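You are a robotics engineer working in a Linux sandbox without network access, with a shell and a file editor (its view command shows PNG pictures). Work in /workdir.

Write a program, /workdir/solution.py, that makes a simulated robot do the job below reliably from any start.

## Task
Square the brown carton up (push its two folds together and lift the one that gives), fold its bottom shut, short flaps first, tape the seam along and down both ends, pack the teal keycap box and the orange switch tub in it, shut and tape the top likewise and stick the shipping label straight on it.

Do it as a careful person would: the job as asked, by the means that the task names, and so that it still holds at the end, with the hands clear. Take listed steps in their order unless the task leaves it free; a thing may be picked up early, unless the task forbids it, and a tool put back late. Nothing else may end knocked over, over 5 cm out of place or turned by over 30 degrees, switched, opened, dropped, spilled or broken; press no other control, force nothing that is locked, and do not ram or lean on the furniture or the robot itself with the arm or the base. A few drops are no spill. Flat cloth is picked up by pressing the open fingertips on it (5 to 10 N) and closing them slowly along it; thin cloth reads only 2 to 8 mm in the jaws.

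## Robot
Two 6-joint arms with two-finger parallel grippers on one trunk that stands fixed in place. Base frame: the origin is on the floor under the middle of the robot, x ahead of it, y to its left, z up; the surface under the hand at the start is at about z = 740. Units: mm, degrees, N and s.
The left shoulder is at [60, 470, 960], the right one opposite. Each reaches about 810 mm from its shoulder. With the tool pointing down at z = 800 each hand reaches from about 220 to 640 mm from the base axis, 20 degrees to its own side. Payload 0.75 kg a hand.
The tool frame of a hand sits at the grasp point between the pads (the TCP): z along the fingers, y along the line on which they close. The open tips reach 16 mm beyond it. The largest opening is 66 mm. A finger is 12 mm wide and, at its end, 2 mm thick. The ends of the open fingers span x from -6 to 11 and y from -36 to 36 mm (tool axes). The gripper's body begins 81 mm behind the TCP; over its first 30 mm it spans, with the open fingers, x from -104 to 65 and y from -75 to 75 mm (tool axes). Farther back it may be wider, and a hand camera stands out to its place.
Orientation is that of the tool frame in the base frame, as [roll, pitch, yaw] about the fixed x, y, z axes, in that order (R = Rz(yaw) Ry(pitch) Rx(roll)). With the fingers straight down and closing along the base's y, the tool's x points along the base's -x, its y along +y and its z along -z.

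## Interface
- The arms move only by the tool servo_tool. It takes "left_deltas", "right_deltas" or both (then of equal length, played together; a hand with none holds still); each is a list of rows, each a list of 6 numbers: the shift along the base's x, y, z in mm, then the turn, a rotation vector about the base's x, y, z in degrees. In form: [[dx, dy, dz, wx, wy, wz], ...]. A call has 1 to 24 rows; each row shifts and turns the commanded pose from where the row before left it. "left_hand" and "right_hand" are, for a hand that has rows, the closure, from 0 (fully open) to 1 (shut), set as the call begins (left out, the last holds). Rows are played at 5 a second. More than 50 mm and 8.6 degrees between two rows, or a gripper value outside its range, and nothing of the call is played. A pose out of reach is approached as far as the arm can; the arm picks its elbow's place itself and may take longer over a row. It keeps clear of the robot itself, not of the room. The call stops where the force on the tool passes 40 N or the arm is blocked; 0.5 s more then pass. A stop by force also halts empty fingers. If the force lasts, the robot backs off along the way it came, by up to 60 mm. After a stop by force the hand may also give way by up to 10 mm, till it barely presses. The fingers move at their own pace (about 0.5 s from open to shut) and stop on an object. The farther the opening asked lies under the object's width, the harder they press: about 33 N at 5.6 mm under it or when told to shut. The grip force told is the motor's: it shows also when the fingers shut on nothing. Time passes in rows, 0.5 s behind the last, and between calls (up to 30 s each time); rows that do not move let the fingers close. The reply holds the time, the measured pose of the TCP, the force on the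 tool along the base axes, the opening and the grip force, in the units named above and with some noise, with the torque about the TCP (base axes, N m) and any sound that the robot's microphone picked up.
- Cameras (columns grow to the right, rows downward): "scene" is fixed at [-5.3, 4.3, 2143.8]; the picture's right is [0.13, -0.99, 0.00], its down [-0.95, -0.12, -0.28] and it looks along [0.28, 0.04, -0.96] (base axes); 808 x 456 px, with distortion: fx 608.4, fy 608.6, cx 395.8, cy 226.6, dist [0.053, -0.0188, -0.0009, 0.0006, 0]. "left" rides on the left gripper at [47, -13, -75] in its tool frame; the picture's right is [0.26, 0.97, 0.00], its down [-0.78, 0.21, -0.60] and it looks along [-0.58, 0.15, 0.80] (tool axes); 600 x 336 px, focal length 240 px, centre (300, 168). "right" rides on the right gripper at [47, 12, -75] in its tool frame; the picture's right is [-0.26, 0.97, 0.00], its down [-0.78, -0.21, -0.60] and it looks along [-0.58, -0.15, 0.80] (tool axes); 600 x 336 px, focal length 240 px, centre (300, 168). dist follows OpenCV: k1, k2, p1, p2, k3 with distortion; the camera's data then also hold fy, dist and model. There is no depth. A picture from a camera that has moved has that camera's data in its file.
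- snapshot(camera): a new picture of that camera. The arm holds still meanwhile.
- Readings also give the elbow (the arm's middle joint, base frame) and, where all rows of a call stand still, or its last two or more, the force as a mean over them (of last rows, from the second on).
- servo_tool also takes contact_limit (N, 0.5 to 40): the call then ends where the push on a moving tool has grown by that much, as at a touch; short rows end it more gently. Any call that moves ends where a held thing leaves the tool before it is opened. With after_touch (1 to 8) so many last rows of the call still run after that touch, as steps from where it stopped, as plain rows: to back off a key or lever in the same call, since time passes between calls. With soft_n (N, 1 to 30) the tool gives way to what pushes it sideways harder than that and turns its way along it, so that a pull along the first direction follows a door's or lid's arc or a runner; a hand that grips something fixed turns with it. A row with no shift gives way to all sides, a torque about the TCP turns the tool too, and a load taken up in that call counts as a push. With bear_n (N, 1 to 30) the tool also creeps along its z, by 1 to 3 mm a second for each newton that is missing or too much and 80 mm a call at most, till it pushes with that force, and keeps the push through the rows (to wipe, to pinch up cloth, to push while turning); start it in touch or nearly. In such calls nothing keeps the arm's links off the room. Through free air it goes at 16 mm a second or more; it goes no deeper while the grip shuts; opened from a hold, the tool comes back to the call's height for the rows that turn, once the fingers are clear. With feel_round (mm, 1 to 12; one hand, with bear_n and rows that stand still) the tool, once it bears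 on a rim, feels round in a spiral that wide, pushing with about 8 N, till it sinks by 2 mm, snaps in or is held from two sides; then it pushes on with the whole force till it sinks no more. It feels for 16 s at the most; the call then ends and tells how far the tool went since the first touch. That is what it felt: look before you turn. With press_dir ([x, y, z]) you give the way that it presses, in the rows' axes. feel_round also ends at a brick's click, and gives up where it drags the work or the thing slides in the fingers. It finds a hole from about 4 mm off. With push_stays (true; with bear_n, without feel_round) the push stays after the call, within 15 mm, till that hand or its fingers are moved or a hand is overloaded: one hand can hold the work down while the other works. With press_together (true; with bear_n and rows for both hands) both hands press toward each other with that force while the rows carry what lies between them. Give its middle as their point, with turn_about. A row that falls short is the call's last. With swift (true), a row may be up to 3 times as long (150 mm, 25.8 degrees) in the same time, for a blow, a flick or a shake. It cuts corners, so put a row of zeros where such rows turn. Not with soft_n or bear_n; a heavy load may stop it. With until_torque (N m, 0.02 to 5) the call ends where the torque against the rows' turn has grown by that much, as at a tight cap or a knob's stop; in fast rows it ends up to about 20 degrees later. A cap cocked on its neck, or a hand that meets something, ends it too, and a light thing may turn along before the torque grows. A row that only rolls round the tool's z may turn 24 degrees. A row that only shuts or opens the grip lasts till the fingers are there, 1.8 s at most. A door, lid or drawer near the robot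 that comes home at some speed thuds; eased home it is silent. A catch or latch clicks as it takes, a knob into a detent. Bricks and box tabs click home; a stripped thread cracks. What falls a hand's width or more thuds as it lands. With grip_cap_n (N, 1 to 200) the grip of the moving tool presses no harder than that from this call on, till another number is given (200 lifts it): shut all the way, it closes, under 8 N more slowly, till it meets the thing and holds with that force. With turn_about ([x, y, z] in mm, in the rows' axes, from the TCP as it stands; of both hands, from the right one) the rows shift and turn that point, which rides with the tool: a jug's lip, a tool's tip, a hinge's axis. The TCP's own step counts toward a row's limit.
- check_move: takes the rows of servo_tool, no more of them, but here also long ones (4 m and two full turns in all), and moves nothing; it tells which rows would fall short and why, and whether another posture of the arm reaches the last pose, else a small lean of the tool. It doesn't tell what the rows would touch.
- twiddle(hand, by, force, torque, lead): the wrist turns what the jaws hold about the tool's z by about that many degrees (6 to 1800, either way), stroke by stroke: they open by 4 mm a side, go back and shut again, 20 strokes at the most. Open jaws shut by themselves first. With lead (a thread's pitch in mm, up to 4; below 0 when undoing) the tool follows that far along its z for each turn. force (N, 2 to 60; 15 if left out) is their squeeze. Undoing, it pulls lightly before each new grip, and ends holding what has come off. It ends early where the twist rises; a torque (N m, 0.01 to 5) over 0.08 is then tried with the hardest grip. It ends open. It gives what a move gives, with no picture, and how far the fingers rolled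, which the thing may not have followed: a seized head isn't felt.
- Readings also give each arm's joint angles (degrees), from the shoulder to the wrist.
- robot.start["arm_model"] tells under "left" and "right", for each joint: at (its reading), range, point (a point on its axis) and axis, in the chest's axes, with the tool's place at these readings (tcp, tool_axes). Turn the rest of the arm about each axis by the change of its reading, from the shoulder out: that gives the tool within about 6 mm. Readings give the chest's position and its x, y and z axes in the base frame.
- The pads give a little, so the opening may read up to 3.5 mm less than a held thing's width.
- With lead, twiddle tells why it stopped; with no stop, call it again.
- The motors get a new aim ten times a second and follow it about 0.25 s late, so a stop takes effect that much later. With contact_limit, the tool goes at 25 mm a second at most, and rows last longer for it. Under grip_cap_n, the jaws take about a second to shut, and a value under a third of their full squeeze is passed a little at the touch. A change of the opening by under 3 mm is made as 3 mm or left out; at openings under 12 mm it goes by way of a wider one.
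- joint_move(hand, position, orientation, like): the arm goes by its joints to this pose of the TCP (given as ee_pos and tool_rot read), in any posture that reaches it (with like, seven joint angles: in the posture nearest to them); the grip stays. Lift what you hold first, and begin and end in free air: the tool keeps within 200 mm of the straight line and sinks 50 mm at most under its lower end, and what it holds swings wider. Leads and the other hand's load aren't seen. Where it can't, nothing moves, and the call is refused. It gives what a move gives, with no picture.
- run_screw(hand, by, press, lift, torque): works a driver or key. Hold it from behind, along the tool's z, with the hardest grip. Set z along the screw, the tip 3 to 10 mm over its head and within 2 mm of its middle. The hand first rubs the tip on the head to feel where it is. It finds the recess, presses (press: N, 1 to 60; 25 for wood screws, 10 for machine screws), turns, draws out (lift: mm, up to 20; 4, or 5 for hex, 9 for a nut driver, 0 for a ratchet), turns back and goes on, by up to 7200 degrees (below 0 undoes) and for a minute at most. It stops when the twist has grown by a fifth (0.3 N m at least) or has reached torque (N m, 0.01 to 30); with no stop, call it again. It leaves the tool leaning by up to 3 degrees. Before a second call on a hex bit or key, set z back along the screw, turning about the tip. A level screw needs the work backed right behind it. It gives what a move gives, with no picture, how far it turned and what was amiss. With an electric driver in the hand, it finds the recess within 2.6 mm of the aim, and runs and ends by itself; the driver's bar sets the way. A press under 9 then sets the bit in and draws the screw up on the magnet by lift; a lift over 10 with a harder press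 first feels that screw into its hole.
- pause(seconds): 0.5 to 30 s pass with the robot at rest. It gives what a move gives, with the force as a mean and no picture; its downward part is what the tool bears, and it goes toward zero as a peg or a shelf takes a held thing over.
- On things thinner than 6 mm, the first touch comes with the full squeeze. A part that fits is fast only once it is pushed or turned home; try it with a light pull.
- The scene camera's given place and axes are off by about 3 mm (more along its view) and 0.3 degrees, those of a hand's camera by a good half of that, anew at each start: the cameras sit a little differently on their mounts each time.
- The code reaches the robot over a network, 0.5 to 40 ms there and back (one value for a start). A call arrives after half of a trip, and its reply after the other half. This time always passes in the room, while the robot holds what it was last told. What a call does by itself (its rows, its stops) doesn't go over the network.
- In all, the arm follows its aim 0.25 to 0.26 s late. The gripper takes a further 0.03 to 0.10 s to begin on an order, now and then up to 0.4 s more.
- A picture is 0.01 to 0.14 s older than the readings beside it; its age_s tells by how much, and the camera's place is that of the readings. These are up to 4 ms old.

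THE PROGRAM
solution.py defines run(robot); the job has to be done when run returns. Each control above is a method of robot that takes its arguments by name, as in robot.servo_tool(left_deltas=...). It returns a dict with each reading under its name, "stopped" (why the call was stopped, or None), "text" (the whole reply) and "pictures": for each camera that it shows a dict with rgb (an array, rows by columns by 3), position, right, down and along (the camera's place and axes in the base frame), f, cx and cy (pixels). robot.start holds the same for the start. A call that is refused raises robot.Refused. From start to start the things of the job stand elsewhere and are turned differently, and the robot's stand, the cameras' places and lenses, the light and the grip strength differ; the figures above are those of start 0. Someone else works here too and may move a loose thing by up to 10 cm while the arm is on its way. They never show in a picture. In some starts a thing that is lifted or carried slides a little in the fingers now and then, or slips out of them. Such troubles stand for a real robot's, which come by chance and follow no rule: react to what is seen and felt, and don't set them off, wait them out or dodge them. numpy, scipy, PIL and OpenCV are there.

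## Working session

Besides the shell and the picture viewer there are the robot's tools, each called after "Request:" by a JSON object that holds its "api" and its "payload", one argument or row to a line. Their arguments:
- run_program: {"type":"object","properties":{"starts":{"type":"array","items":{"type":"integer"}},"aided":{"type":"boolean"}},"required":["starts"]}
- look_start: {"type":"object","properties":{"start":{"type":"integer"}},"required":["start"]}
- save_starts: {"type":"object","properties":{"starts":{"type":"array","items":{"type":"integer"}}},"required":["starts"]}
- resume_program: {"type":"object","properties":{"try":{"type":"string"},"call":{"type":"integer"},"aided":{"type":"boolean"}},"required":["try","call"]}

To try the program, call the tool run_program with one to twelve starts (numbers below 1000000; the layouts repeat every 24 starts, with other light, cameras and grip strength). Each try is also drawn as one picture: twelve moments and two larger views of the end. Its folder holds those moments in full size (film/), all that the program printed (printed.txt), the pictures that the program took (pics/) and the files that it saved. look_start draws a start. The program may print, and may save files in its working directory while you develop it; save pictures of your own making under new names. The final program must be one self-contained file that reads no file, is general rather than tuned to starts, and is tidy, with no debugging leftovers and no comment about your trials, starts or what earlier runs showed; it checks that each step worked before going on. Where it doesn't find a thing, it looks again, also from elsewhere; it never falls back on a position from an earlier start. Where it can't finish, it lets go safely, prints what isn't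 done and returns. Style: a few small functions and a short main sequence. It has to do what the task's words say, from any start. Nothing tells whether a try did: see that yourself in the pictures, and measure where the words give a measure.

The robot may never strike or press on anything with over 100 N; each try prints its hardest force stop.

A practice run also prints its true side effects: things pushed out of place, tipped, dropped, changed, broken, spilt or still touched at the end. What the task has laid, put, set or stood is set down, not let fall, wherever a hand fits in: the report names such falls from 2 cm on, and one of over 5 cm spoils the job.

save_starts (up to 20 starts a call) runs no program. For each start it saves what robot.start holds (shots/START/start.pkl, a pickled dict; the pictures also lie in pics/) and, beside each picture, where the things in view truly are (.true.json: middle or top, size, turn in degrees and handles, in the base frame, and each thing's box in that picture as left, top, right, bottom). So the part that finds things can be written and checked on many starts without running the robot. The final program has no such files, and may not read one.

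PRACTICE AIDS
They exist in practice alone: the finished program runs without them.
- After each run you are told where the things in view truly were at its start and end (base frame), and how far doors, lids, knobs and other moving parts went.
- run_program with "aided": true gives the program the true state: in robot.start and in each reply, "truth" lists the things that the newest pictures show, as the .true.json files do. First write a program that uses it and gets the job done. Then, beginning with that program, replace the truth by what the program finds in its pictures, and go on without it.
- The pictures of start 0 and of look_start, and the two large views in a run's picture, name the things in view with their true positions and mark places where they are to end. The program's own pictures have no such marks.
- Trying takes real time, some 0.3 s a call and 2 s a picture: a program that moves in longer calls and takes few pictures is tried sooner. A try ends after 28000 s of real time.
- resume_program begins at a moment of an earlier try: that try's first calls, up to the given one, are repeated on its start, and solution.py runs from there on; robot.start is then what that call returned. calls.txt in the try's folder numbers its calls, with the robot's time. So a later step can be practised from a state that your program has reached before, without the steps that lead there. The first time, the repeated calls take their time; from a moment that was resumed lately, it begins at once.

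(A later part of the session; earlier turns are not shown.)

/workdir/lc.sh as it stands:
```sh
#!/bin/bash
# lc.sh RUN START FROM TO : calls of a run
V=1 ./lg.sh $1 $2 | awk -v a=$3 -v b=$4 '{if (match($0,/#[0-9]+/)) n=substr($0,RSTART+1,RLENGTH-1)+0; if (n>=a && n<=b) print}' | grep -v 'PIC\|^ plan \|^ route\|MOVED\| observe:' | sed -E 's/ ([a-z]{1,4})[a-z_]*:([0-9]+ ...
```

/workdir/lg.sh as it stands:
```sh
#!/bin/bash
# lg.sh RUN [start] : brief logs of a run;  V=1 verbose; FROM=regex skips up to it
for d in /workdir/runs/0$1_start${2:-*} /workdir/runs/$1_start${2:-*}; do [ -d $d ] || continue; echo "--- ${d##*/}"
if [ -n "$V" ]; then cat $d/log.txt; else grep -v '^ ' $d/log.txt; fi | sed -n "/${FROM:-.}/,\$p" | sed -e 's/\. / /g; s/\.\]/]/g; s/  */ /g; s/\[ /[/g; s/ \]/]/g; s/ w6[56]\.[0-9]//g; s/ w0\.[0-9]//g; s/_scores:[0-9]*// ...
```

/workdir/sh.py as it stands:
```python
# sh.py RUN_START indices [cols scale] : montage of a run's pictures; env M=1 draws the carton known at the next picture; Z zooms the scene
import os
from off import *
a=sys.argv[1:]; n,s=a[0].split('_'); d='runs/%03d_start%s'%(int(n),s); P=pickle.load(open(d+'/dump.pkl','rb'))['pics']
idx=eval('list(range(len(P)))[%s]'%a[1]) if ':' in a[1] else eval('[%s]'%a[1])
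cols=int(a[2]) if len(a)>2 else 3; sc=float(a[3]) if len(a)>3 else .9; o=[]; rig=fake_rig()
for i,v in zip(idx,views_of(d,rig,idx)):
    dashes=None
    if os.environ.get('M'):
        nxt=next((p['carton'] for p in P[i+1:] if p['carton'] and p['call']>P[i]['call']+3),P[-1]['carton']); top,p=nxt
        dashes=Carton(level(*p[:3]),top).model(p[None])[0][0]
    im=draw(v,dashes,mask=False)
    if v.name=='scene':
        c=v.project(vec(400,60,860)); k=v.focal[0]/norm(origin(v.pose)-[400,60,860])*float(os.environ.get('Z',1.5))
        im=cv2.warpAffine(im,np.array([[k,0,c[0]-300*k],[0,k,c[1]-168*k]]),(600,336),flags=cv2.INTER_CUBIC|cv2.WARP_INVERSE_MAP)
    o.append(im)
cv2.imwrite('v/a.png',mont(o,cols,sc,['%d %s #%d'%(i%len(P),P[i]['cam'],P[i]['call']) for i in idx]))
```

View /workdir/v/a.png

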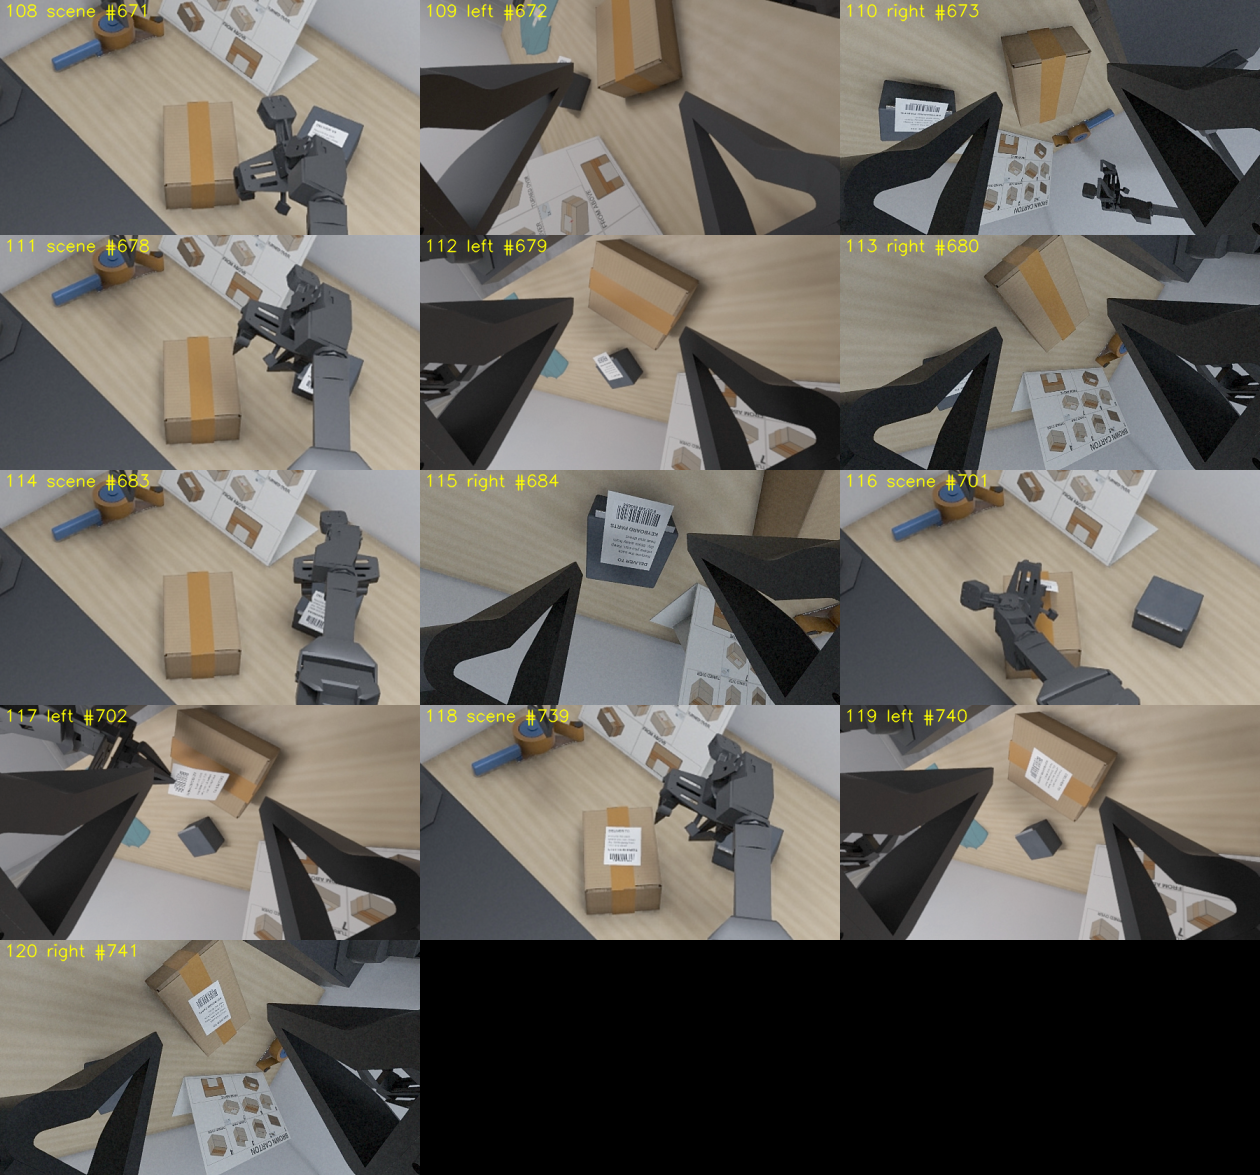

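```bash
cd /workdir; for s in 0 4; do FROM='STAGE fill' W=170 ./lg.sh 95 $s | grep -v MOVED | head -34; done
```

```text
--- 095_start0
== fill call 536 t 885 cpu 148 grip 33.6 MB 748
carton #552 P99 q0.32 [380 50 25 -2 57 -41 55 -40] 
site folding [380 50] 26 [15] score 10 here 10
carton #568 P102 q0.31 [378 51 25 -1 56 -12 57 -13] 
site folding [380 50] 26 [15] score 10 here 10
carton #605 P105 q0.29 [389 42 21 0 92 52 85 14] 
site folding [380 50] 26 [15] score 10 here 8
carton #627 P108 q0.32 [388 41 21 -5 92 52 86 45] 
== fold_flaps call 628 t 1017 cpu 161 grip 33.6 MB 748
site taping [368 35] 48 [12, 15] score 9 here -1005
carton #640 P111 q0.30 [381 32 38 -2 92 53 86 46] 
site taping [368 35] 48 [12, 15] score 9 here -47
carton #652 P114 q0.31 [377 33 39 -4 88 52 87 46] 
site taping [368 35] 48 [12, 15] score 9 here -40
carton #664 P117 q0.29 [375 35 40 -2 84 53 85 47] 
site taping [368 35] 48 [12, 15] score 9 here -31
carton #676 P120 q0.28 [374 35 40 -1 82 52 84 50] 
site taping [368 35] 48 [12, 15] score 9 here -30
carton #688 P123 q0.28 [373 36 40 0 83 56 84 49] 
TROUBLE tape_seam the carton does not go where it is needed #688 [('tape_seam', 1981), ('bring', 1493)]
carton #698 P126 q0.28 [372 35 40 -1 83 56 84 49] 
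site taping [368 35] 48 [12, 15] score 9 here -30
carton #710 P129 q0.29 [372 35 40 -2 84 55 83 49] 
site taping [368 35] 48 [12, 15] score 9 here -29
carton #722 P132 q0.28 [372 36 40 -2 84 55 85 48] 
site taping [368 35] 48 [12, 15] score 9 here -29
carton #734 P135 q0.28 [371 36 40 -2 82 56 85 48] 
site taping [368 35] 48 [12, 15] score 9 here -29
carton #746 P138 q0.28 [371 36 40 -1 83 55 84 48] 
site taping [368 35] 48 [12, 15] score 9 here -28
carton #758 P141 q0.28 [372 36 41 -1 82 55 84 48] 
TROUBLE tape_seam the carton does not go where it is needed #758 [('tape_seam', 1981), ('bring', 1493)]
carton #768 P144 q0.29 [371 36 40 -1 83 56 84 48] 
--- 095_start4
== fill call 499 t 794 cpu 110 grip 20.7 MB 697
plan tuck_short_flaps:1681 l -6
carton #515 P88 q0.36 [408 39 14 -2 57 -36 55 -39] 
site folding [406 65] 26 [11] score 9 here 4
carton #531 P91 q0.37 [405 40 13 -2 57 -13 56 -12] 
site folding [406 65] 26 [11] score 9 here 4
TROUBLE fold_flaps a flap is stuck #549 [('crease_long_flaps', 1666), ('press_flat', 1653)]
TROUBLE fold_flaps a move fell short: stopped in row 7 (right hand): the held thing left the tool #554 [('observe', 1015), ('views_of_carton', 1009)]
carton #565 P94 q0.35 [369 36 5 -2 92 -15 58 5] 
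site folding [406 65] 26 [11] score 9 here -27
carton #577 P97 q0.34 [405 61 24 -4 89 -15 58 8] 
site folding [406 65] 26 [11] score 9 here 9
carton #616 P100 q0.36 [416 63 21 -2 86 52 86 41] 
== fold_flaps call 617 t 977 cpu 127 grip 20.7 MB 697
site taping [406 35] 44 [17, 17] score 9 here -1005
carton #629 P103 q0.39 [404 39 38 -4 88 51 85 42] 
site taping [406 35] 44 [17, 17] score 9 here -6
carton #641 P106 q0.38 [405 38 38 -4 87 52 86 42] 
site taping [406 35] 44 [17, 17] score 9 here -8
carton #653 P109 q0.39 [404 38 38 -4 88 52 85 41] 
site taping [406 35] 44 [17, 17] score 9 here -10
carton #665 P112 q0.39 [403 39 37 -4 88 51 85 42] 
site taping [406 35] 44 [17, 17] score 9 here -1001
carton #677 P115 q0.39 [404 37 38 -4 88 52 86 42] 
TROUBLE tape_seam the carton does not go where it is needed #677 [('tape_seam', 1981), ('bring', 1493)]
carton #687 P118 q0.39 [404 37 38 -4 88 53 86 41] 
site taping [406 35] 44 [17, 17] score 9 here -10
carton #699 P121 q0.40 [404 38 37 -4 89 51 87 42] 
site taping [406 35] 44 [17, 17] score 9 here -1001
carton #711 P124 q0.40 [403 37 36 -4 88 52 86 41] 
site taping [406 35] 44 [17, 17] score 9 here -1001
carton #723 P127 q0.39 [404 37 36 -4 89 52 86 41] 
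site taping [406 35] 44 [17, 17] score 9 here -1001
```

```bash
cd /workdir; W=220 ./lc.sh 95 0 629 652; cat s2/z_dev.py | head -70
```

```text
 #629 drag1073 l[438 112 925] e[-1 3 2] F[-7 5 -1] C363,112,21 btf=45 bw=91 ftf=52 ltf=87 lw=88 rtf=87
 #630 drag1073 r[335 -28 920] e[0 0 -3] F[0 1 2] C363,112,21 btf=45 bw=91 ftf=52 ltf=87 lw=88 rtf=87
 #631 drag1074 l[439 110 871] e[0 1 4] F[2 -1 5] r[336 -26 867] e[1 2 0] F[0 0 5] C363,112,21 btf=60 bw=91 ftf=59 ltf=88 lw=88 rtf=88
 #632 drag1075 l[440 110 857] e[0 0 4] F[2 -2 7] r[335 -24 854] e[0 4 1] F[1 2 8] C363,112,21 btf=81 bw=91 ftf=77 ltf=89 lw=88 rtf=89
 #633 drag1076 l[384 120 854] e[-2 1 1] F[6 -3 3] r[353 -49 852] e[4 0 -1] F[1 7 3] C335,88,39 btf=86 bw=91 ftf=70 ltf=89 lw=88 rtf=89
 #634 drag1078 l[384 121 923] e[-1 2 0] F[0 0 -4] r[353 -52 919] e[4 -2 -3] F[0 0 -4] C335,91,38 btf=46 bw=91 ftf=52 ltf=87 lw=88 rtf=87
 #635 view1009 l[341 206 1084] e[1 2 1] F[0 0 -3] C335,91,38 btf=46 bw=91 ftf=52 ltf=87 lw=88 rtf=87
 #636 view1009 r[339 -136 1080] e[0 -2 -4] F[0 0 -3] C335,91,38 btf=46 bw=91 ftf=52 ltf=87 lw=88 rtf=87
 #637 view1009 C335,91,38 btf=46 bw=91 ftf=52 ltf=87 lw=88 rtf=87
carton #640 P111 q0.30 [381 32 38 -2 92 53 86 46] 
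site taping [368 35] 48 [12, 15] score 9 here -47
 #641 drag1073 l[412 113 926] e[-1 3 2] F[-7 6 0] C335,91,38 btf=46 bw=91 ftf=52 ltf=87 lw=88 rbf=89 rtf=87 rw=88
 #642 drag1073 r[351 -48 921] e[0 -1 -2] F[1 0 2] C335,91,38 btf=46 bw=91 ftf=52 ltf=87 lw=88 rbf=89 rtf=87 rw=88
 #643 drag1074 l[412 112 871] e[0 3 4] F[2 -1 4] r[352 -45 869] e[1 2 1] F[0 0 4] C335,91,38 btf=61 bw=91 ftf=60 ltf=88 lw=88 rbf=89 rtf=88 rw=88
 #644 drag1075 l[411 113 855] e[-1 3 2] F[-1 1 6] r[350 -43 854] e[-1 4 0] F[0 1 8] C335,91,38 btf=82 bw=91 ftf=80 ltf=89 lw=88 rbf=89 rtf=89 rw=88
 #645 drag1076 l[387 120 854] e[1 4 0] F[7 -4 4] r[351 -46 853] e[0 2 -1] F[-2 1 7] C330,90,40 btf=84 bw=91 ftf=76 ltf=89 lw=88 rbf=89 rtf=89 rw=88
 #646 drag1078 l[385 120 923] e[0 4 -1] F[0 0 -4] r[352 -49 918] e[1 -1 -5] F[0 0 -4] C330,93,39 btf=46 bw=91 ftf=52 ltf=87 lw=88 rbf=89 rtf=87 rw=88
 #647 view1009 l[339 208 1082] e[-2 4 -1] F[6 -3 3] C330,93,39 btf=46 bw=91 ftf=52 ltf=87 lw=88 rbf=89 rtf=87 rw=88
 #648 view1009 r[341 -136 1080] e[2 -2 -4] F[0 0 -2] C330,93,39 btf=46 bw=91 ftf=52 ltf=87 lw=88 rbf=89 rtf=87 rw=88
 #649 view1009 C330,93,39 btf=46 bw=91 ftf=52 ltf=87 lw=88 rbf=89 rtf=87 rw=88
carton #652 P114 q0.31 [377 33 39 -4 88 52 87 46] 
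site taping [368 35] 48 [12, 15] score 9 here -40

import pickle, os, glob, inspect, time, traceback
np.set_printoptions(suppress=True, linewidth=250, precision=1)
START = int(os.getcwd().split('start')[-1]) if 'start' in os.getcwd() else -1
class D: last = {}; said = (); calls = 0; truth = None; known = {}; t = 0; pics = []; gauge = np.eye(4); pairs = []; extra = {}; rows = []
def log(*a):
    with open('log.txt', 'a') as f: print(*a, file=f)
SKIP = ('let_spring', 'pick_best', 'site_scores', 'better_site', 'vantage', 'approach', 'ask', 'play', 'follow', 'move', 'grip', 'wait', 'settle', 'travel', 'best_of', 'best_poses', 'best_axes', 'views_from', 'persist', '__init__', 'lead', 'plan', 'jump', 'g', 'push_along')
def where():
    f = inspect.currentframe().f_back.f_back
    while f.f_back and (f.f_code.co_name in SKIP or f.f_code.co_name.startswith('<')): f = f.f_back
    return '%s:%d' % (f.f_code.co_name, f.f_lineno)
def tstate():
    T = {t['name']: t for t in D.truth or []}
    c = T.get('brown carton'); c = 'C%d,%d,%d ' % (*c['centre'][:2], c['yaw']) if c else ''
    return c + ' '.join(''.join(w[0] for w in n.split()[2:]) + '=%d' % t['now'] for n, t in sorted(T.items()) if 'now' in t and abs(t['now']) > 3)
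def note(rig, r, args):
    arms = [a for a in rig.arms if a.name + '_deltas' in args or args.get('hand') == a.name]
    s = ' #%d %s ' % (D.calls, where())
    for a in arms: s += '%s%s e%s F%s w%.1f ' % (a.name[0], np.int32(origin(a.pose)), np.int32(np.rint(difference(a.target, a.pose)[:3])), np.int32(r[a.name + '_ft_force']), a.opening); D.grip = max(getattr(D, 'grip', 0), r[a.name + '_gripper_force'])
    for t in D.truth or []:
        if rig.left.weight and t['name'] == 'blue tape gun': s += 'slip%s ' % np.int32(np.rint(true_slip(rig, t)[0]))
    for t in D.truth or []:
        n = t['name']
        if 'centre' in t and n.split()[-1] in ('box', 'tub', 'gun', 'carton', 'feeder', 'wall'):
            if n in D.last and norm(np.subtract(t['centre'], D.last[n][0])) > 30 and abs(t['centre'][2] - D.last[n][0][2]) < 3 and not any(len(a.held) for a in rig.arms if norm(origin(a.pose) - t['centre']) < 120) and where().split(':')[0] not in ('slide_flat', 'swivel', 'stand_up', 'take_between', 'push_folds') and n not in D.said:
                log('MOVED', n, D.last[n], t['centre'], '#%d' % D.calls, where(), [np.int32(origin(a.pose) - D.last[n][0]) for a in rig.arms]) if D.calls - D.last[n][1] < 4 and (not n.endswith('wall') or n.split()[-2] == 'back') else 0
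            D.last[n] = t['centre'], D.calls
    extra = [l for l in r['text'].split('\n') if not l.startswith(('left', 'right', 'chest', 't:', 'truth', 'stops so far', 'stopped in row'))]
    log(s, ('STOP ' + r['stopped'][:120]) if r['stopped'] else '', extra or '', tstate())
def keep(rig, v):
    D.pics.append(dict(cam=v.name, rgb=cv2.imencode('.jpg', v.rgb, [cv2.IMWRITE_JPEG_QUALITY, 97, cv2.IMWRITE_JPEG_SAMPLING_FACTOR, cv2.IMWRITE_JPEG_SAMPLING_FACTOR_444])[1], pose=v.pose, focal=v.focal, centre=v.centre, dist=v.dist, where=where(),
        q={a.name: a.q + a.offsets for a in rig.arms}, opening={a.name: a.opening for a in rig.arms}, truth=D.truth, call=D.calls, gauge=D.gauge, carton=rig.carton and (rig.carton.top, rig.carton.state()), view=v if len(D.pics) < 19 else None))
    log(' #%d PIC %d %s' % (D.calls, len(D.pics) - 1, v.name))
def plan_note(arm, scores): log(' ' * int(scores.max() > 3) + 'plan', where(), arm.name[0], round(scores.max()))
def route_note(arm, way, margin):
    if margin < 0 or len(way) > 1: log(' ' * int(margin >= 0) + 'route', where(), arm.name[0], len(way), round(margin))
def site_note(sites, score, needs):
    i = score.argmax(); log('site', where(), origin(sites[i])[:2], round(yaw_of(sites[i])), 'margins', [round(n(sites[i:i + 1]).max()) for n in needs], 'score', round(score[i]), 'here', round(score[0]))
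def trouble_note(step, trouble): log('TROUBLE', step.__name__, str(trouble)[:95], '#%d' % D.calls, [(f.name, f.lineno) for f in traceback.extract_tb(trouble.__traceback__) if f.name not in SKIP][-2:])
def true_place(T, name):
    if name == FLAT: t = T['brown carton inside']; return level(*t['top'][:2], t['yaw']) @ pose((75, 40, 0))
    t = T[{KEYCAPS: 'teal keycap box', TUB: 'orange switch tub', GUN: 'blue tape gun', LABEL: 'shipping label'}[name]]
    return level(*t['centre'][:2], t['yaw'] + 90 * (name == LABEL))
def find_note(rig, name, match, guess, found, quality):
    s = 'find %s m%.2f q%.2f %s %d' % (name, match, quality, np.int32(origin(found)[:2]), yaw_of(found))
    try:
        T = true_place(D.known, name); E = inverse(D.gauge @ T) @ found
        s += ' err %s %.1f' % (origin(E)[:2], 0 if name == TUB else wrap(yaw_of(E), 180 if name == KEYCAPS else 360))
        if len(D.pairs) < 5:
            D.pairs.append((origin(T), origin(found)))
            if len(D.pairs) == 5:
                a, b = np.array(D.pairs).transpose(1, 0, 2)
                p = least_squares(lambda p: (apply(level(*p, 0), a) - b).ravel(), [0, 0, 0], loss='soft_l1', f_scale=2); D.gauge = level(*p.x, 0); s += ' gauge %s res %s' % (p.x, norm(p.fun.reshape(-1, 3)))
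    except KeyError: pass
    log(s)
def true_state(K, guess, gauge):
    """x, y, yaw, skew, flaps of the standing carton; None if it does not stand"""
    c = {}
    for n, t in K.items():
        w = n.split()
        if n == 'brown carton':
            if abs(t['tilt'] - 90) > 12 or abs(t['foot_top_z'][1] - t['foot_top_z'][0] - 95) > 20: return None
            c['front'] = t['centre']
        elif n.endswith('wall'): c[w[2]] = t['centre']
        elif n.endswith('flap'): c.setdefault(w[2], t['pivot'])
    if len(c) < 3: return None
    c = {n: apply(gauge, p)[:2] for n, p in c.items()}
    for a, b, e, f in (('left', 'right', 'front', 'back'), ('right', 'left', 'front', 'back'), ('front', 'back', 'left', 'right'), ('back', 'front', 'left', 'right')):
        if a not in c: c[a] = c[e] + c[f] - c[b]
```

```bash
cd /workdir; FROM='STAGE fill' W=170 ./lg.sh 95 2 | grep -v MOVED | head -34; grep "^ roller" runs/095_start2/log.txt | cut -c1-150 | sed -n '1,58p'
```

```text
--- 095_start2
== fill call 490 t 797 cpu 99 grip 33.6 MB 728
carton #506 P88 q0.36 [390 32 14 -2 57 -41 57 -39] 
site folding [394 50] 26 [13] score 9 here 4
carton #518 P91 q0.34 [394 48 26 -3 57 -40 57 -38] 
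site folding [393.8 48.4] 26 [13] score 9 here 9
carton #534 P94 q0.33 [393 49 25 -3 57 -13 57 -12] 
site folding [394 50] 26 [13] score 9 here 9
carton #573 P97 q0.31 [407 41 18 -4 88 51 86 14] 
site folding [394 50] 26 [13] score 9 here 6
carton #595 P100 q0.36 [407 41 17 3 88 54 85 46] 
== fold_flaps call 596 t 954 cpu 117 grip 33.6 MB 728
site taping [394 35] 44 [17, 17] score 9 here -1006
carton #608 P103 q0.33 [400 37 38 -1 89 54 84 46] 
site taping [394 35] 44 [17, 17] score 9 here 0
carton #620 P106 q0.33 [400 37 38 -2 91 55 85 48] 
site taping [394 35] 44 [17, 17] score 9 here -3
carton #632 P109 q0.34 [398 36 38 0 92 55 83 49] 
site taping [394 35] 44 [17, 17] score 9 here 0
find tape gun m0.55 q0.35 [487 487] 10 err [-0.2 1.7] 0.2
gun q0.46 [0.6 4.4 -6.9 1.3 0.4 -0.3] true [-0.7 -0.9 -4] roller err [-1.2 -2.9 2.9]
== measured call 657 t 1053 cpu 129 grip 33.6 MB 728
carton #665 P118 q0.25 [393 36 37 -2 90 90 90 90] true [397 35 39 -0 90 90 90 90]
TROUBLE tape_seam the tape gun runs off the seam #681 [('tape_seam', 1986), ('run_tape', 1949)]
carton #700 P121 q0.30 [425 59 37 0 87 90 87 91] 
site taping [394 35] 44 [17, 17] score 9 here -1002
carton #712 P124 q0.30 [397 35 43 0 87 91 87 91] 
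site taping [394 35] 44 [17, 17] score 9 here 9
find tape gun m0.55 q0.35 [493 492] 13 err [-0.2 1.7] -0.4
gun q0.47 [-0.3 4.9 -7.1 0.6 0.9 -0.4] true [-1.5 -0.1 -4.2] roller err [0.6 -3.4 1.4]
== measured call 737 t 1194 cpu 142 grip 33.6 MB 728
carton #747 P133 q0.28 [394 37 42 -1 90 90 90 90] 
TROUBLE tape_seam the tape gun runs off the seam #762 [('tape_seam', 1986), ('run_tape', 1949)]
carton #781 P136 q0.30 [424 62 42 -1 87 91 87 91] 
 roller (-140, 20, -4, 0, 0.0, '') [-140.    3.   17.] -4 T[-145.   -0.   15.]-3 w21.9
 roller (-130, -50, -4, 0, 0.0, '') [-129.    3.  -53.] -4 T[-134.    1.  -54.]-4 w21.9
 roller (-124, -54, 1, 0, 4.0, '') [-118.    2.  -58.] 0 T[-126.   -0.  -60.]1 w21.9
 roller (-118, -54, 1, 0, 4.0, '') [-117.    3.  -57.] 0 T[-126.   -1.  -59.]2 w21.9
 roller (-117, -36, 1, 0, 4.0, '') [-116.    4.  -40.] 0 T[-124.   -1.  -42.]2 w21.9
 roller (-116, -54, 1, 0, 5.0, ' rip') [-115.    2.  -56.] 1 T[-126.    0.  -58.]3 w21.9
 roller (-115, -28, 1, 0, 5.5, ' rip') [-117.    3.  -34.] 2 T[-125.   -5.  -37.]4 w22.2
 roller (-117, -14, 1, 0, 5.5, ' rip') [-122.    1.  -18.] 4 T[-125.   -7.  -20.]4 w22.8
 roller (-122, -2, 1, 0, 5.5, '') [-124.    2.   -8.] 2 T[-127.   -7.  -11.]2 w23.1
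 roller (-126, 2, -4, 0, 0.0, '') [-125.    2.   -1.] -5 T[-131.   -9.   -7.]-3 w21.9
 roller (-126, 26, -4, 0, 0.0, '') [-127.    3.   22.] -4 T[-134.   -9.   17.]-3 w21.9
 roller (-98, 26, -4, 0, 0.0, '') [-97.   3.  22.] -4 T[-105.   -9.   15.]-2 w21.9
 roller (-96, 10, -4, 9, 0.0, ' rip') [-101.   -1.   14.] -3 T[-106.  -10.   10.]-2 w21.9
 roller (-75, 9, 0, 12, 1.0, ' rip') [-76.  -2.  14.] 1 T[-81.  -6.  10.]1 w21.9
 roller (-25, 10, 9, 17, 1.0, ' rip') [-31.  -2.  13.] 10 T[-36.  -3.  10.]11 w21.9
 roller (40, 10, 10, 17, 1.0, ' rip, rip') [34. -0. 14.] 11 T[28. -0. 10.]11 w21.9
 roller (85, 10, 11, 17, 1.0, ' rip') [81. -0. 14.] 12 T[73. -2.  9.]12 w21.9
 roller (100, 10, 22, 13, 0.0, '') [92.  1. 12.] 23 T[81.  0. 10.]24 w21.9
 roller (112, 12, 42, 3, 0.0, ' rip') [117.   2.   7.] 41 T[107.   1.   8.]42 w21.9
 roller (126, 4, 56, 0, 0.0, '') [127.   5.  -0.] 56 T[119.   4.   0.]56 w21.9
 roller (126, -12, 56, 0, 0.0, '') [126.   4. -17.] 56 T[118.   2. -16.]56 w21.9
 roller (124, -14, 56, 0, -4.0, '') [125.   3. -17.] 57 T[118.   3. -18.]56 w21.9
 roller (124, -14, 56, 0, -4.0, '') [124.   2. -17.] 57 T[117.   2. -17.]56 w21.9
 roller (124, -28, 56, 0, -4.0, ' rip') [124.   2. -28.] 57 T[117.   3. -29.]56 w21.9
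 roller (124, -40, 56, 0, -5.5, '') [122.   1. -40.] 57 T[117.   5. -42.]56 w21.9
 roller (122, -52, 56, 0, -5.5, ' rip') [125.   0. -54.] 55 T[116.   6. -52.]56 w22.2
 roller (124, -52, 48, 0, -4.0, '') [123.   2. -54.] 48 T[117.   6. -55.]48 w22.2
 roller (123, -52, 42, 0, -4.0, '') [123.   2. -52.] 43 T[117.   7. -54.]42 w22.2
 roller (123, -52, 36, 0, -4.0, ' snap') [125.   1. -51.] 37 T[118.   7. -54.]36 w22.2
 roller (150, -50, 35, 0, 0.0, '') [151.   3. -54.] 35 T[147.  -2. -58.]34 w21.9
 roller (155, 30, 10, 0, 0.0, '') [155.   2.  27.] 10 T[151.   0.  22.]10 w21.9
 roller (-140, 20, -4, 0, 0.0, '') [-140.    3.   16.] -4 T[-144.    0.   14.]-3 w21.9
 roller (-130, -50, -4, 0, 0.0, '') [-131.    5.  -54.] -4 T[-136.    2.  -55.]-4 w21.9
 roller (-124, -54, 1, 0, 4.0, '') [-113.    2.  -58.] 0 T[-118.   -2.  -60.]0 w21.9
 roller (-113, -54, 1, 0, 4.0, '') [-110.    4.  -58.] 0 T[-118.   -1.  -61.]2 w21.9
 roller (-110, -36, 1, 0, 4.0, '') [-108.    3.  -40.] 1 T[-118.   -6.  -44.]3 w21.9
 roller (-110, -54, 1, 0, 5.0, ' rip, snap, rip') [-105.    1.  -56.] 0 T[-117.   -8.  -60.]3 w21.9
 roller (-110, -28, 1, 0, 5.5, ' rip, snap, rip') [-110.    3.  -33.] 2 T[-118.   -8.  -36.]4 w22.2
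 roller (-110, -14, 1, 0, 5.5, ' rip') [-113.    2.  -20.] 4 T[-118.   -8.  -24.]5 w22.8
 roller (-113, -2, 1, 0, 5.5, '') [-112.    2.   -5.] 2 T[-117.   -8.   -9.]3 w23.1
 roller (-126, 2, -4, 0, 0.0, '') [-126.    4.   -1.] -4 T[-133.   -9.   -7.]-3 w21.9
 roller (-126, 26, -4, 0, 0.0, '') [-128.    4.   23.] -4 T[-135.   -8.   17.]-2 w21.9
 roller (-98, 26, -4, 0, 0.0, '') [-98.   3.  21.] -4 T[-104.  -10.   15.]-3 w21.9
 roller (-96, 10, -4, 9, 0.0, ' rip') [-106.    6.    6.] -2 T[-115.   -9.   -0.]0 w21.9
 roller (-75, 9, 0, 12, 1.0, '') [-76.  13. -16.] 0 T[-83.  -2. -22.]2 w21.9
 roller (-140, 20, -4, 0, 0.0, '') [-141.    3.   18.] -4 T[-144.   -1.   18.]-4 w21.9
 roller (-130, -50, -4, 0, 0.0, '') [-129.    4.  -54.] -4 T[-133.    1.  -55.]-4 w21.9
 roller (-124, -54, 1, 0, 4.0, '') [-113.    1.  -57.] 0 T[-120.   -3.  -58.]0 w21.9
 roller (-113, -54, 1, 0, 4.0, '') [-111.    2.  -58.] 0 T[-121.   -4.  -59.]2 w21.9
 roller (-111, -36, 1, 0, 4.0, ' rip') [-109.    3.  -40.] 1 T[-119.   -5.  -42.]2 w21.9
 roller (-110, -28, 1, 0, 5.5, ' snap, rip') [-110.    3.  -33.] 2 T[-119.   -5.  -35.]4 w22.2
 roller (-110, -14, 1, 0, 5.5, ' rip') [-114.    2.  -20.] 4 T[-121.   -7.  -23.]5 w22.8
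 roller (-114, -2, 1, 0, 5.5, ' rip') [-109.   -3.    1.] 1 T[-113.  -10.   -1.]2 w23.1
 roller (-126, 2, -4, 0, 0.0, '') [-125.    3.   -1.] -5 T[-133.  -10.   -5.]-3 w21.9
 roller (-126, 26, -4, 0, 0.0, '') [-128.    5.   23.] -4 T[-135.   -8.   20.]-3 w21.9
 roller (-98, 26, -4, 0, 0.0, '') [-97.   3.  21.] -4 T[-103.   -8.   16.]-3 w21.9
 roller (-96, 10, -4, 9, 0.0, '') [-105.    6.    5.] -2 T[-112.   -8.    1.]-1 w21.9
 roller (-75, 9, 0, 12, 1.0, '') [-76.  13. -16.] 0 T[-84.  -1. -20.]2 w21.9
```

```bash
cd /workdir; W=230 ./lc.sh 95 2 658 683; grep -n "PIC" runs/095_start2/log.txt | sed -n '118,126p' | tr '\n' ' '; python3 sh.py 95_2 118:124 3 0.75
```

```text
 #658 hold1860 r[441 68 917] e[-4 0 1] F[-7 -7 0] slip[-1 -1 -4] C349,101,38 btf=47 bw=91 ftf=52 ltf=87 lw=89 rbf=89 rtf=87 rw=89
 #659 hold1861 r[441 68 906] e[-3 0 0] F[0 0 3] slip[-1 -1 -4] C349,101,38 btf=47 bw=91 ftf=52 ltf=87 lw=89 rbf=89 rtf=87 rw=89
 #660 hold1862 r[444 68 906] e[-1 0 1] F[-7 -8 1] slip[-1 -1 -4] C349,101,38 btf=47 bw=91 ftf=52 ltf=87 lw=89 rbf=89 rtf=87 rw=89
 #661 hold1863 r[447 68 874] e[0 1 7] F[-7 -7 5] slip[-1 -1 -4] C349,101,39 btf=66 bw=91 ftf=69 ltf=88 lw=89 rbf=89 rtf=88 rw=89
 #662 hold1864 r[447 67 851] e[-1 1 1] F[0 1 17] w60.0 slip[-1 -1 -4] C349,101,39 btf=90 bw=91 ftf=90 ltf=90 lw=89 rbf=89 rtf=90 rw=89
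carton #665 P118 q0.25 [393 36 37 -2 90 90 90 90] true [397 35 39 -0 90 90 90 90]
 #666 tape1919 l[249 -91 1036] e[-1 1 -4] F[-2 10 -5] w21.9 slip[-1 0 -4] C349,101,39 btf=90 bw=91 ftf=90 ltf=90 lw=89 rtf=90
 roller (-140, 20, -4, 0, 0.0, '') [-140 3 16] -4 T[-144 0 14]-3 w21.9
 #667 tape1920 l[256 -85 966] e[-2 0 -4] F[0 0 0] w21.9 slip[-1 0 -4] C349,101,39 btf=90 bw=91 ftf=90 ltf=90 lw=89 rtf=90
 roller (-130, -50, -4, 0, 0.0, '') [-131 5 -54] -4 T[-136 2 -55]-4 w21.9
 #668 pres1907 l[282 -68 965] e[6 4 -5] F[0 -12 -5] w21.9 slip[0 -1 -4] C349,101,39 btf=90 bw=91 ftf=90 ltf=90 lw=89 rtf=90
 roller (-124, -54, 1, 0, 4.0, '') [-113 2 -58] 0 T[-118 -2 -60]0 w21.9
 #669 pres1907 l[284 -64 965] e[0 1 -4] F[0 -13 -4] w21.9 slip[1 -1 -5] C349,101,39 btf=90 bw=91 ftf=90 ltf=90 lw=89 rtf=90
 roller (-113, -54, 1, 0, 4.0, '') [-110 4 -58] 0 T[-118 -1 -61]2 w21.9
 #670 pres1907 l[286 -62 983] e[0 1 -5] F[-3 -3 -9] w21.9 slip[2 -1 -4] C349,101,39 btf=90 bw=91 ftf=90 ltf=90 lw=89 rtf=90
 roller (-110, -36, 1, 0, 4.0, '') [-108 3 -40] 1 T[-118 -6 -44]3 w21.9
 #671 pres1907 l[289 -62 967] e[2 1 -3] F[-3 -2 0] w21.9 slip[2 -1 -4] ['heard: rip, snap, rip'] C349,101,39 btf=90 bw=91 ftf=90 ltf=90 lw=89 rtf=90
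 roller (-110, -54, 1, 0, 5.0, ' rip, snap, rip') [-105 1 -56] 0 T[-117 -8 -60]3 w21.9
 #672 pres1907 l[290 -61 991] e[3 2 -4] F[-3 -4 -8] w22.2 slip[2 -1 -4] ['heard: rip, snap, rip'] C349,101,39 btf=90 bw=91 ftf=90 ltf=90 lw=89 rtf=90
 roller (-110, -28, 1, 0, 5.5, ' rip, snap, rip') [-110 3 -33] 2 T[-118 -8 -36]4 w22.2
 #673 pres1907 l[293 -61 1005] e[6 3 -5] F[-2 -3 -8] w22.8 slip[2 -1 -5] ['heard: rip'] C349,101,39 btf=90 bw=91 ftf=90 ltf=90 lw=89 rtf=90
 roller (-110, -14, 1, 0, 5.5, ' rip') [-113 2 -20] 4 T[-118 -8 -24]5 w22.8
 #674 pres1907 l[288 -63 1019] e[4 2 -3] F[-3 0 -7] w23.1 slip[2 -2 -5] C349,101,39 btf=90 bw=91 ftf=90 ltf=90 lw=89 rtf=90
 roller (-113, -2, 1, 0, 5.5, '') [-112 2 -5] 2 T[-117 -8 -9]3 w23.1
 #675 tape1925 l[260 -83 1018] e[-1 0 -4] F[-1 10 -5] w21.9 slip[3 -3 -6] C349,101,39 btf=90 bw=91 ftf=90 ltf=90 lw=89 rtf=90
 roller (-126, 2, -4, 0, 0.0, '') [-126 4 -1] -4 T[-133 -9 -7]-3 w21.9
 #676 tape1925 l[259 -83 1043] e[-3 0 -3] F[0 -1 -8] w21.9 slip[3 -3 -5] C349,101,39 btf=90 bw=91 ftf=90 ltf=90 lw=89 rtf=90
 roller (-126, 26, -4, 0, 0.0, '') [-128 4 23] -4 T[-135 -8 17]-2 w21.9
 #677 tape1925 l[283 -66 1041] e[-1 0 -5] F[1 -12 -2] w21.9 slip[3 -3 -6] C349,101,39 btf=90 bw=91 ftf=90 ltf=90 lw=89 rtf=90
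 roller (-98, 26, -4, 0, 0.0, '') [-98 3 21] -4 T[-104 -10 15]-3 w21.9
 #678 tape1925 l[280 -65 1027] e[-5 -1 -2] F[-1 0 1] w21.9 slip[4 -3 -5] ['heard: rip'] C349,101,39 btf=90 bw=91 ftf=90 ltf=90 lw=89 rtf=90
 roller (-96, 10, -4, 9, 0.0, ' rip') [-106 6 6] -2 T[-115 -9 -0]0 w21.9
 #679 run1945 r[448 66 912] e[0 -1 1] F[-1 0 -4] w60.0 slip[4 -3 -6] C351,102,39 btf=89 bw=91 ftf=90 ltf=89 lw=89 rtf=89
 #680 park671 r[275 -572 1004] e[-2 -1 -2] F[4 -1 1] slip[3 -3 -6] C352,103,39 btf=89 bw=91 ftf=89 ltf=89 lw=89 rtf=89
 #681 run1948 l[311 -42 1006] e[0 2 -26] F[3 -8 -5] w21.9 slip[3 -3 -5] C377,124,37 btf=89 bw=91 ftf=89 ltf=89 lw=89 rtf=89
 roller (-75, 9, 0, 12, 1.0, '') [-76 13 -16] 0 T[-83 -2 -22]2 w21.9
TROUBLE tape_seam the tape gun runs off the seam #681 [('tape_seam', 1986), ('run_tape', 1949)]
 #682 with1052 l[312 -42 1067] e[1 0 -9] F[0 -1 -8] w21.9 slip[3 -3 -6] C377,124,37 btf=89 bw=91 ftf=89 ltf=89 lw=89 rtf=89
 #683 with1051 r[274 -572 1004] e[-3 -1 -2] F[4 -1 1] slip[3 -4 -6] C377,124,37 btf=89 bw=91 ftf=89 ltf=89 lw=89 rtf=89
878: #656 PIC 117 right 889: #663 PIC 118 scene 890: #664 PIC 119 right 891: #665 PIC 120 left 943: #698 PIC 121 scene 944: #699 PIC 122 left 945: #700 PIC 123 right 962: #710 PIC 124 scene 963: #711 PIC 125 left 
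```

View /workdir/v/a.png

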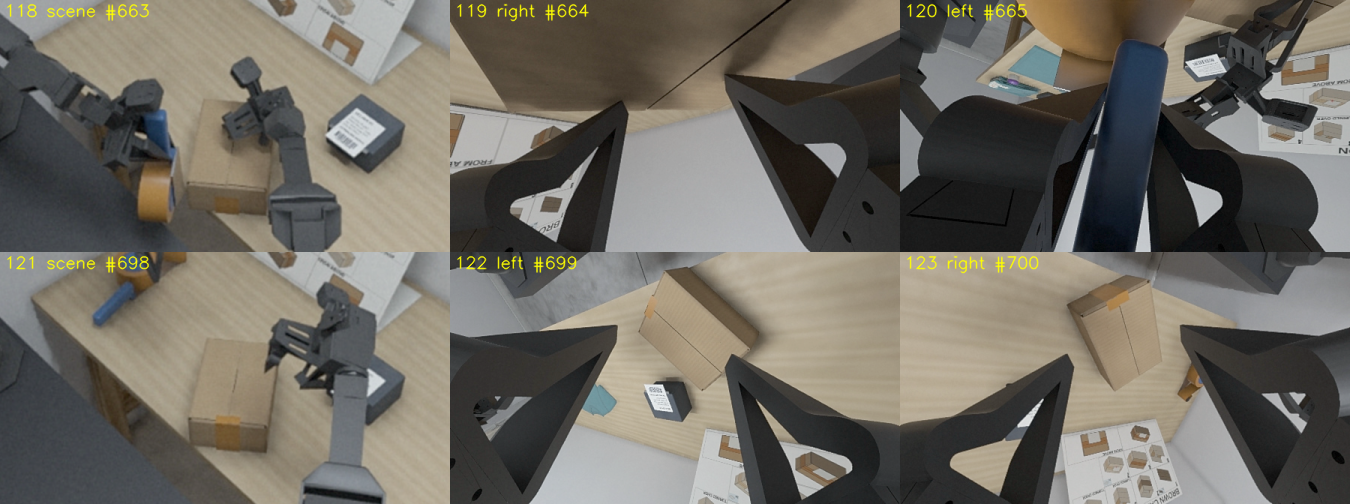

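```bash
cd /workdir; for s in 1 5; do echo "-- $s"; grep "^ roller" runs/095_start$s/log.txt | sed 's/\. / /g; s/\.\]/]/g; s/  */ /g; s/\[ /[/g; s/ roller //' | awk '/\(-140, 20/{n=0} {n++; if (n>2 && $0 !~ /^\((1[0-9][0-9]|85|40|-25),/ && $0 !~ /^\(-126/) print}' | cut -c1-110; done; echo; echo "-- 3"; FROM='STAGE fold_flaps' W=170 ./lg.sh 95 3 | grep -v MOVED | head -24; grep "^ roller" runs/095_start3/log.txt | sed 's/\. / /g; s/\.\]/]/g; s/  */ /g; s/\[ /[/g; s/ roller //' | head -28
```

```text
-- 1
(-124, -54, 1, 0, 4.0, '') [-119 2 -58] 0 T[-123 1 -59]1 w21.7
(-119, -54, 1, 0, 4.0, '') [-118 2 -58] 0 T[-121 1 -59]1 w21.7
(-118, -36, 1, 0, 4.0, '') [-116 3 -41] 0 T[-121 0 -42]2 w21.7
(-116, -54, 1, 0, 5.0, '') [-119 2 -57] 2 T[-120 0 -58]3 w22.0
(-119, -54, 1, 0, 5.0, '') [-122 1 -57] 3 T[-121 -1 -58]3 w22.3
(-122, -36, 1, 0, 5.0, ' rip') [-122 1 -40] 2 T[-121 -1 -41]2 w22.6
(-122, -28, 1, 0, 5.5, '') [-124 1 -33] 2 T[-121 -3 -34]1 w22.9
(-124, -14, 1, 0, 5.5, ' rip') [-123 1 -18] 1 T[-121 -2 -19]0 w22.9
(-123, -2, 1, 0, 5.5, '') [-123 3 -5] 0 T[-120 -1 -7]0 w22.9
(-98, 26, -4, 0, 0.0, '') [-99 2 20] -4 T[-103 -2 16]-3 w21.7
(-96, 10, -4, 9, 0.0, ' rip') [-100 0 12] -3 T[-102 -4 9]-3 w21.7
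(-75, 9, 0, 12, 1.0, ' rip') [-77 -2 12] 0 T[-77 -2 10]0 w21.7
(-124, -54, 1, 0, 4.0, '') [-120 -1 -58] 0 T[-120 -1 -60]0 w21.7
(-120, -54, 1, 0, 4.0, '') [-119 0 -58] 0 T[-121 -2 -60]1 w21.7
(-119, -36, 1, 0, 4.0, '') [-118 -1 -39] 1 T[-121 -3 -41]1 w21.7
(-118, -54, 1, 0, 5.0, ' rip, snap, rip') [-122 -2 -56] 2 T[-122 -5 -58]2 w22.0
(-122, -28, 1, 0, 5.5, ' snap, rip') [-117 -2 -33] 1 T[-120 -6 -35]1 w22.0
(-117, -14, 1, 0, 5.5, ' rip') [-123 -1 -18] 3 T[-119 -6 -19]1 w22.3
(-123, -2, 1, 0, 5.5, ' rip') [-123 -4 -1] 2 T[-117 -7 -2]0 w22.6
(-98, 26, -4, 0, 0.0, '') [-100 2 20] -4 T[-102 -3 17]-4 w21.7
(-96, 10, -4, 9, 0.0, '') [-101 -2 10] -4 T[-101 -5 8]-4 w22.0
(-75, 9, 0, 12, 1.0, ' rip') [-78 -1 10] 0 T[-76 -3 8]0 w21.7
-- 5
(-124, -54, 1, 0, 4.0, '') [-116 0 -59] 0 T[-120 -3 -59]1 w21.8
(-116, -54, 1, 0, 4.0, '') [-113 2 -58] 0 T[-120 -3 -58]3 w21.8
(-113, -36, 1, 0, 4.0, '') [-111 2 -41] 0 T[-120 -2 -42]3 w21.8
(-111, -54, 1, 0, 5.0, ' rip') [-112 0 -54] 1 T[-120 -5 -54]4 w22.0
(-112, -28, 1, 0, 5.5, ' rip') [-117 1 -31] 4 T[-119 -7 -30]4 w22.4
(-117, -14, 1, 0, 5.5, ' rip') [-120 1 -19] 3 T[-119 -8 -20]3 w23.0
(-120, -2, 1, 0, 5.5, '') [-119 3 -7] 1 T[-119 -5 -7]2 w23.0
(-98, 26, -4, 0, 0.0, '') [-97 3 21] -4 T[-101 -8 18]-3 w21.8
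(-96, 10, -4, 9, 0.0, ' rip') [-100 1 11] -3 T[-101 -7 10]-3 w21.8
(-75, 9, 0, 12, 1.0, ' rip') [-73 -1 11] 0 T[-75 -6 9]1 w21.8
(-124, -54, 1, 0, 4.0, '') [-116 1 -58] 0 T[-120 -2 -58]1 w21.8
(-116, -54, 1, 0, 4.0, '') [-112 2 -57] 0 T[-121 -2 -58]3 w21.8
(-112, -36, 1, 0, 4.0, '') [-114 4 -41] 1 T[-120 -1 -42]3 w22.0
(-114, -54, 1, 0, 5.0, ' rip, snap, rip') [-117 3 -56] 3 T[-120 -4 -56]4 w22.3
(-117, -28, 1, 0, 5.5, ' snap, rip') [-117 1 -34] 2 T[-118 -7 -35]3 w22.8
(-117, -14, 1, 0, 5.5, ' rip') [-118 2 -19] 2 T[-117 -8 -20]2 w23.1
(-118, -2, 1, 0, 5.5, '') [-118 1 -8] 1 T[-118 -7 -9]2 w23.2
(-98, 26, -4, 0, 0.0, '') [-98 4 21] -4 T[-101 -7 18]-3 w21.8
(-96, 10, -4, 9, 0.0, ' rip') [-99 -0 10] -4 T[-101 -8 8]-3 w21.8
(-75, 9, 0, 12, 1.0, ' rip') [-75 -1 9] 0 T[-75 -5 8]0 w21.8

-- 3
--- 095_start3
== fold_flaps call 273 t 433 cpu 53 grip 33.5 MB 662
site taping [398 35] 44 [18, 17] score 9 here -1005
carton #285 P48 q0.33 [394 35 37 -3 85 53 87 48] 
site taping [398 35] 44 [18, 17] score 9 here 8
find tape gun m0.47 q0.37 [453 526] 15 err [0.1 0.7] 0.2
gun q0.47 [-2.3 3.7 -1.9 0.8 -1.4 -0] true [1.1 -1.3 1.5] roller err [1.1 -3.6 2.8]
== measured call 312 t 499 cpu 59 grip 33.5 MB 662
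carton #320 P57 q0.34 [400 34 40 0 90 90 90 90] 
TROUBLE tape_seam the tape gun does not get onto the carton #333 [('run_tape', 1944), ('tape_near_end', 1926)]
carton #352 P60 q0.32 [392 14 38 0 85 89 86 89] 
site taping [398 35] 44 [18, 17] score 9 here 8
find tape gun m0.47 q0.34 [458 530] 18 err [0.5 1] 0.6
gun q0.48 [0.3 2.6 -1.7 0.8 -2.2 0.9] true [2 0.5 1.2] roller err [-0.4 -5.5 2.6]
== measured call 378 t 621 cpu 69 grip 33.5 MB 663
carton #388 P69 q0.34 [392 15 38 0 90 90 90 90] 
TROUBLE tape_seam the tape gun does not get onto the carton #404 [('run_tape', 1944), ('tape_near_end', 1926)]
carton #423 P72 q0.33 [384 -3 37 1 85 89 85 89] 
site taping [398 35] 44 [18, 17] score 9 here 7
find tape gun m0.47 q0.39 [463 533] 19 err [-0.1 0.1] -0.2
gun q0.47 [-2.2 3.1 -4.5 0.9 -0.2 -0] true [-0.7 -1.5 -0.6] roller err [0.8 -2.9 1.7]
== measured call 449 t 747 cpu 79 grip 33.5 MB 663
carton #459 P81 q0.33 [383 -2 38 1 90 90 90 90] 
TROUBLE tape_seam the tape gun runs off the seam #475 [('tape_seam', 1986), ('run_tape', 1949)]
(-140, 20, -4, 0, 0.0, '') [-141 2 17] -4 T[-142 -2 19]-5 w21.9
(-130, -50, -4, 0, 0.0, '') [-129 2 -52] -4 T[-131 -1 -50]-5 w21.9
(-124, -54, 1, 0, 4.0, '') [-114 2 -56] 0 T[-120 -4 -55]0 w21.9
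(-114, -54, 1, 0, 4.0, '') [-111 1 -56] 0 T[-119 -3 -56]2 w21.9
(-111, -36, 1, 0, 4.0, '') [-109 1 -38] 0 T[-118 -2 -38]2 w21.9
(-110, -54, 1, 0, 5.0, ' rip') [-107 -1 -55] 0 T[-119 -5 -56]3 w21.9
(-110, -28, 1, 0, 5.5, ' rip') [-110 1 -32] 2 T[-119 -6 -33]4 w22.2
(-110, -14, 1, 0, 5.5, ' rip') [-115 -1 -16] 4 T[-121 -7 -16]5 w22.8
(-115, -2, 1, 0, 5.5, '') [-113 -1 -2] 1 T[-119 -8 -3]2 w22.8
(-126, 2, -4, 0, 0.0, ' rip') [-124 2 -0] -4 T[-131 -7 -3]-3 w21.9
(-126, 26, -4, 0, 0.0, '') [-127 2 24] -4 T[-134 -9 22]-3 w21.9
(-98, 26, -4, 0, 0.0, '') [-99 2 21] -4 T[-107 -8 18]-3 w21.9
(-96, 10, -4, 9, 0.0, '') [-110 5 1] -2 T[-116 -5 -1]-1 w21.9
(-140, 20, -4, 0, 0.0, '') [-139 2 20] -4 T[-142 -1 20]-4 w21.9
(-130, -50, -4, 0, 0.0, '') [-129 3 -53] -4 T[-132 -1 -53]-4 w21.9
(-124, -54, 1, 0, 4.0, '') [-112 -1 -56] 0 T[-119 -5 -57]1 w21.9
(-112, -54, 1, 0, 4.0, '') [-108 1 -56] 1 T[-119 -3 -58]3 w21.9
(-110, -36, 1, 0, 4.0, '') [-107 -0 -38] 0 T[-119 -4 -40]3 w21.9
(-110, -54, 1, 0, 5.0, '') [-105 0 -54] 0 T[-119 -6 -56]4 w21.9
(-110, -54, 1, 0, 5.0, '') [-105 0 -54] 0 T[-119 -6 -56]4 w21.9
(-110, -36, 1, 0, 5.0, '') [-104 0 -37] 0 T[-119 -5 -39]4 w21.9
(-110, -54, 1, 0, 6.0, ' rip') [-109 2 -59] 2 T[-118 -4 -61]4 w22.2
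(-110, -28, 1, 0, 6.5, ' rip') [-110 -0 -33] 4 T[-117 -10 -35]5 w22.8
(-110, -14, 1, 0, 6.5, ' rip') [-113 0 -18] 2 T[-117 -7 -20]3 w23.1
(-113, -2, 1, 0, 6.5, '') [-113 1 -6] 1 T[-119 -7 -8]3 w23.1
(-126, 2, -4, 0, 0.0, '') [-123 1 1] -4 T[-132 -9 -4]-2 w21.9
(-126, 26, -4, 0, 0.0, '') [-125 2 24] -4 T[-134 -9 20]-2 w21.9
(-98, 26, -4, 0, 0.0, '') [-98 3 22] -4 T[-106 -6 18]-2 w21.9
```

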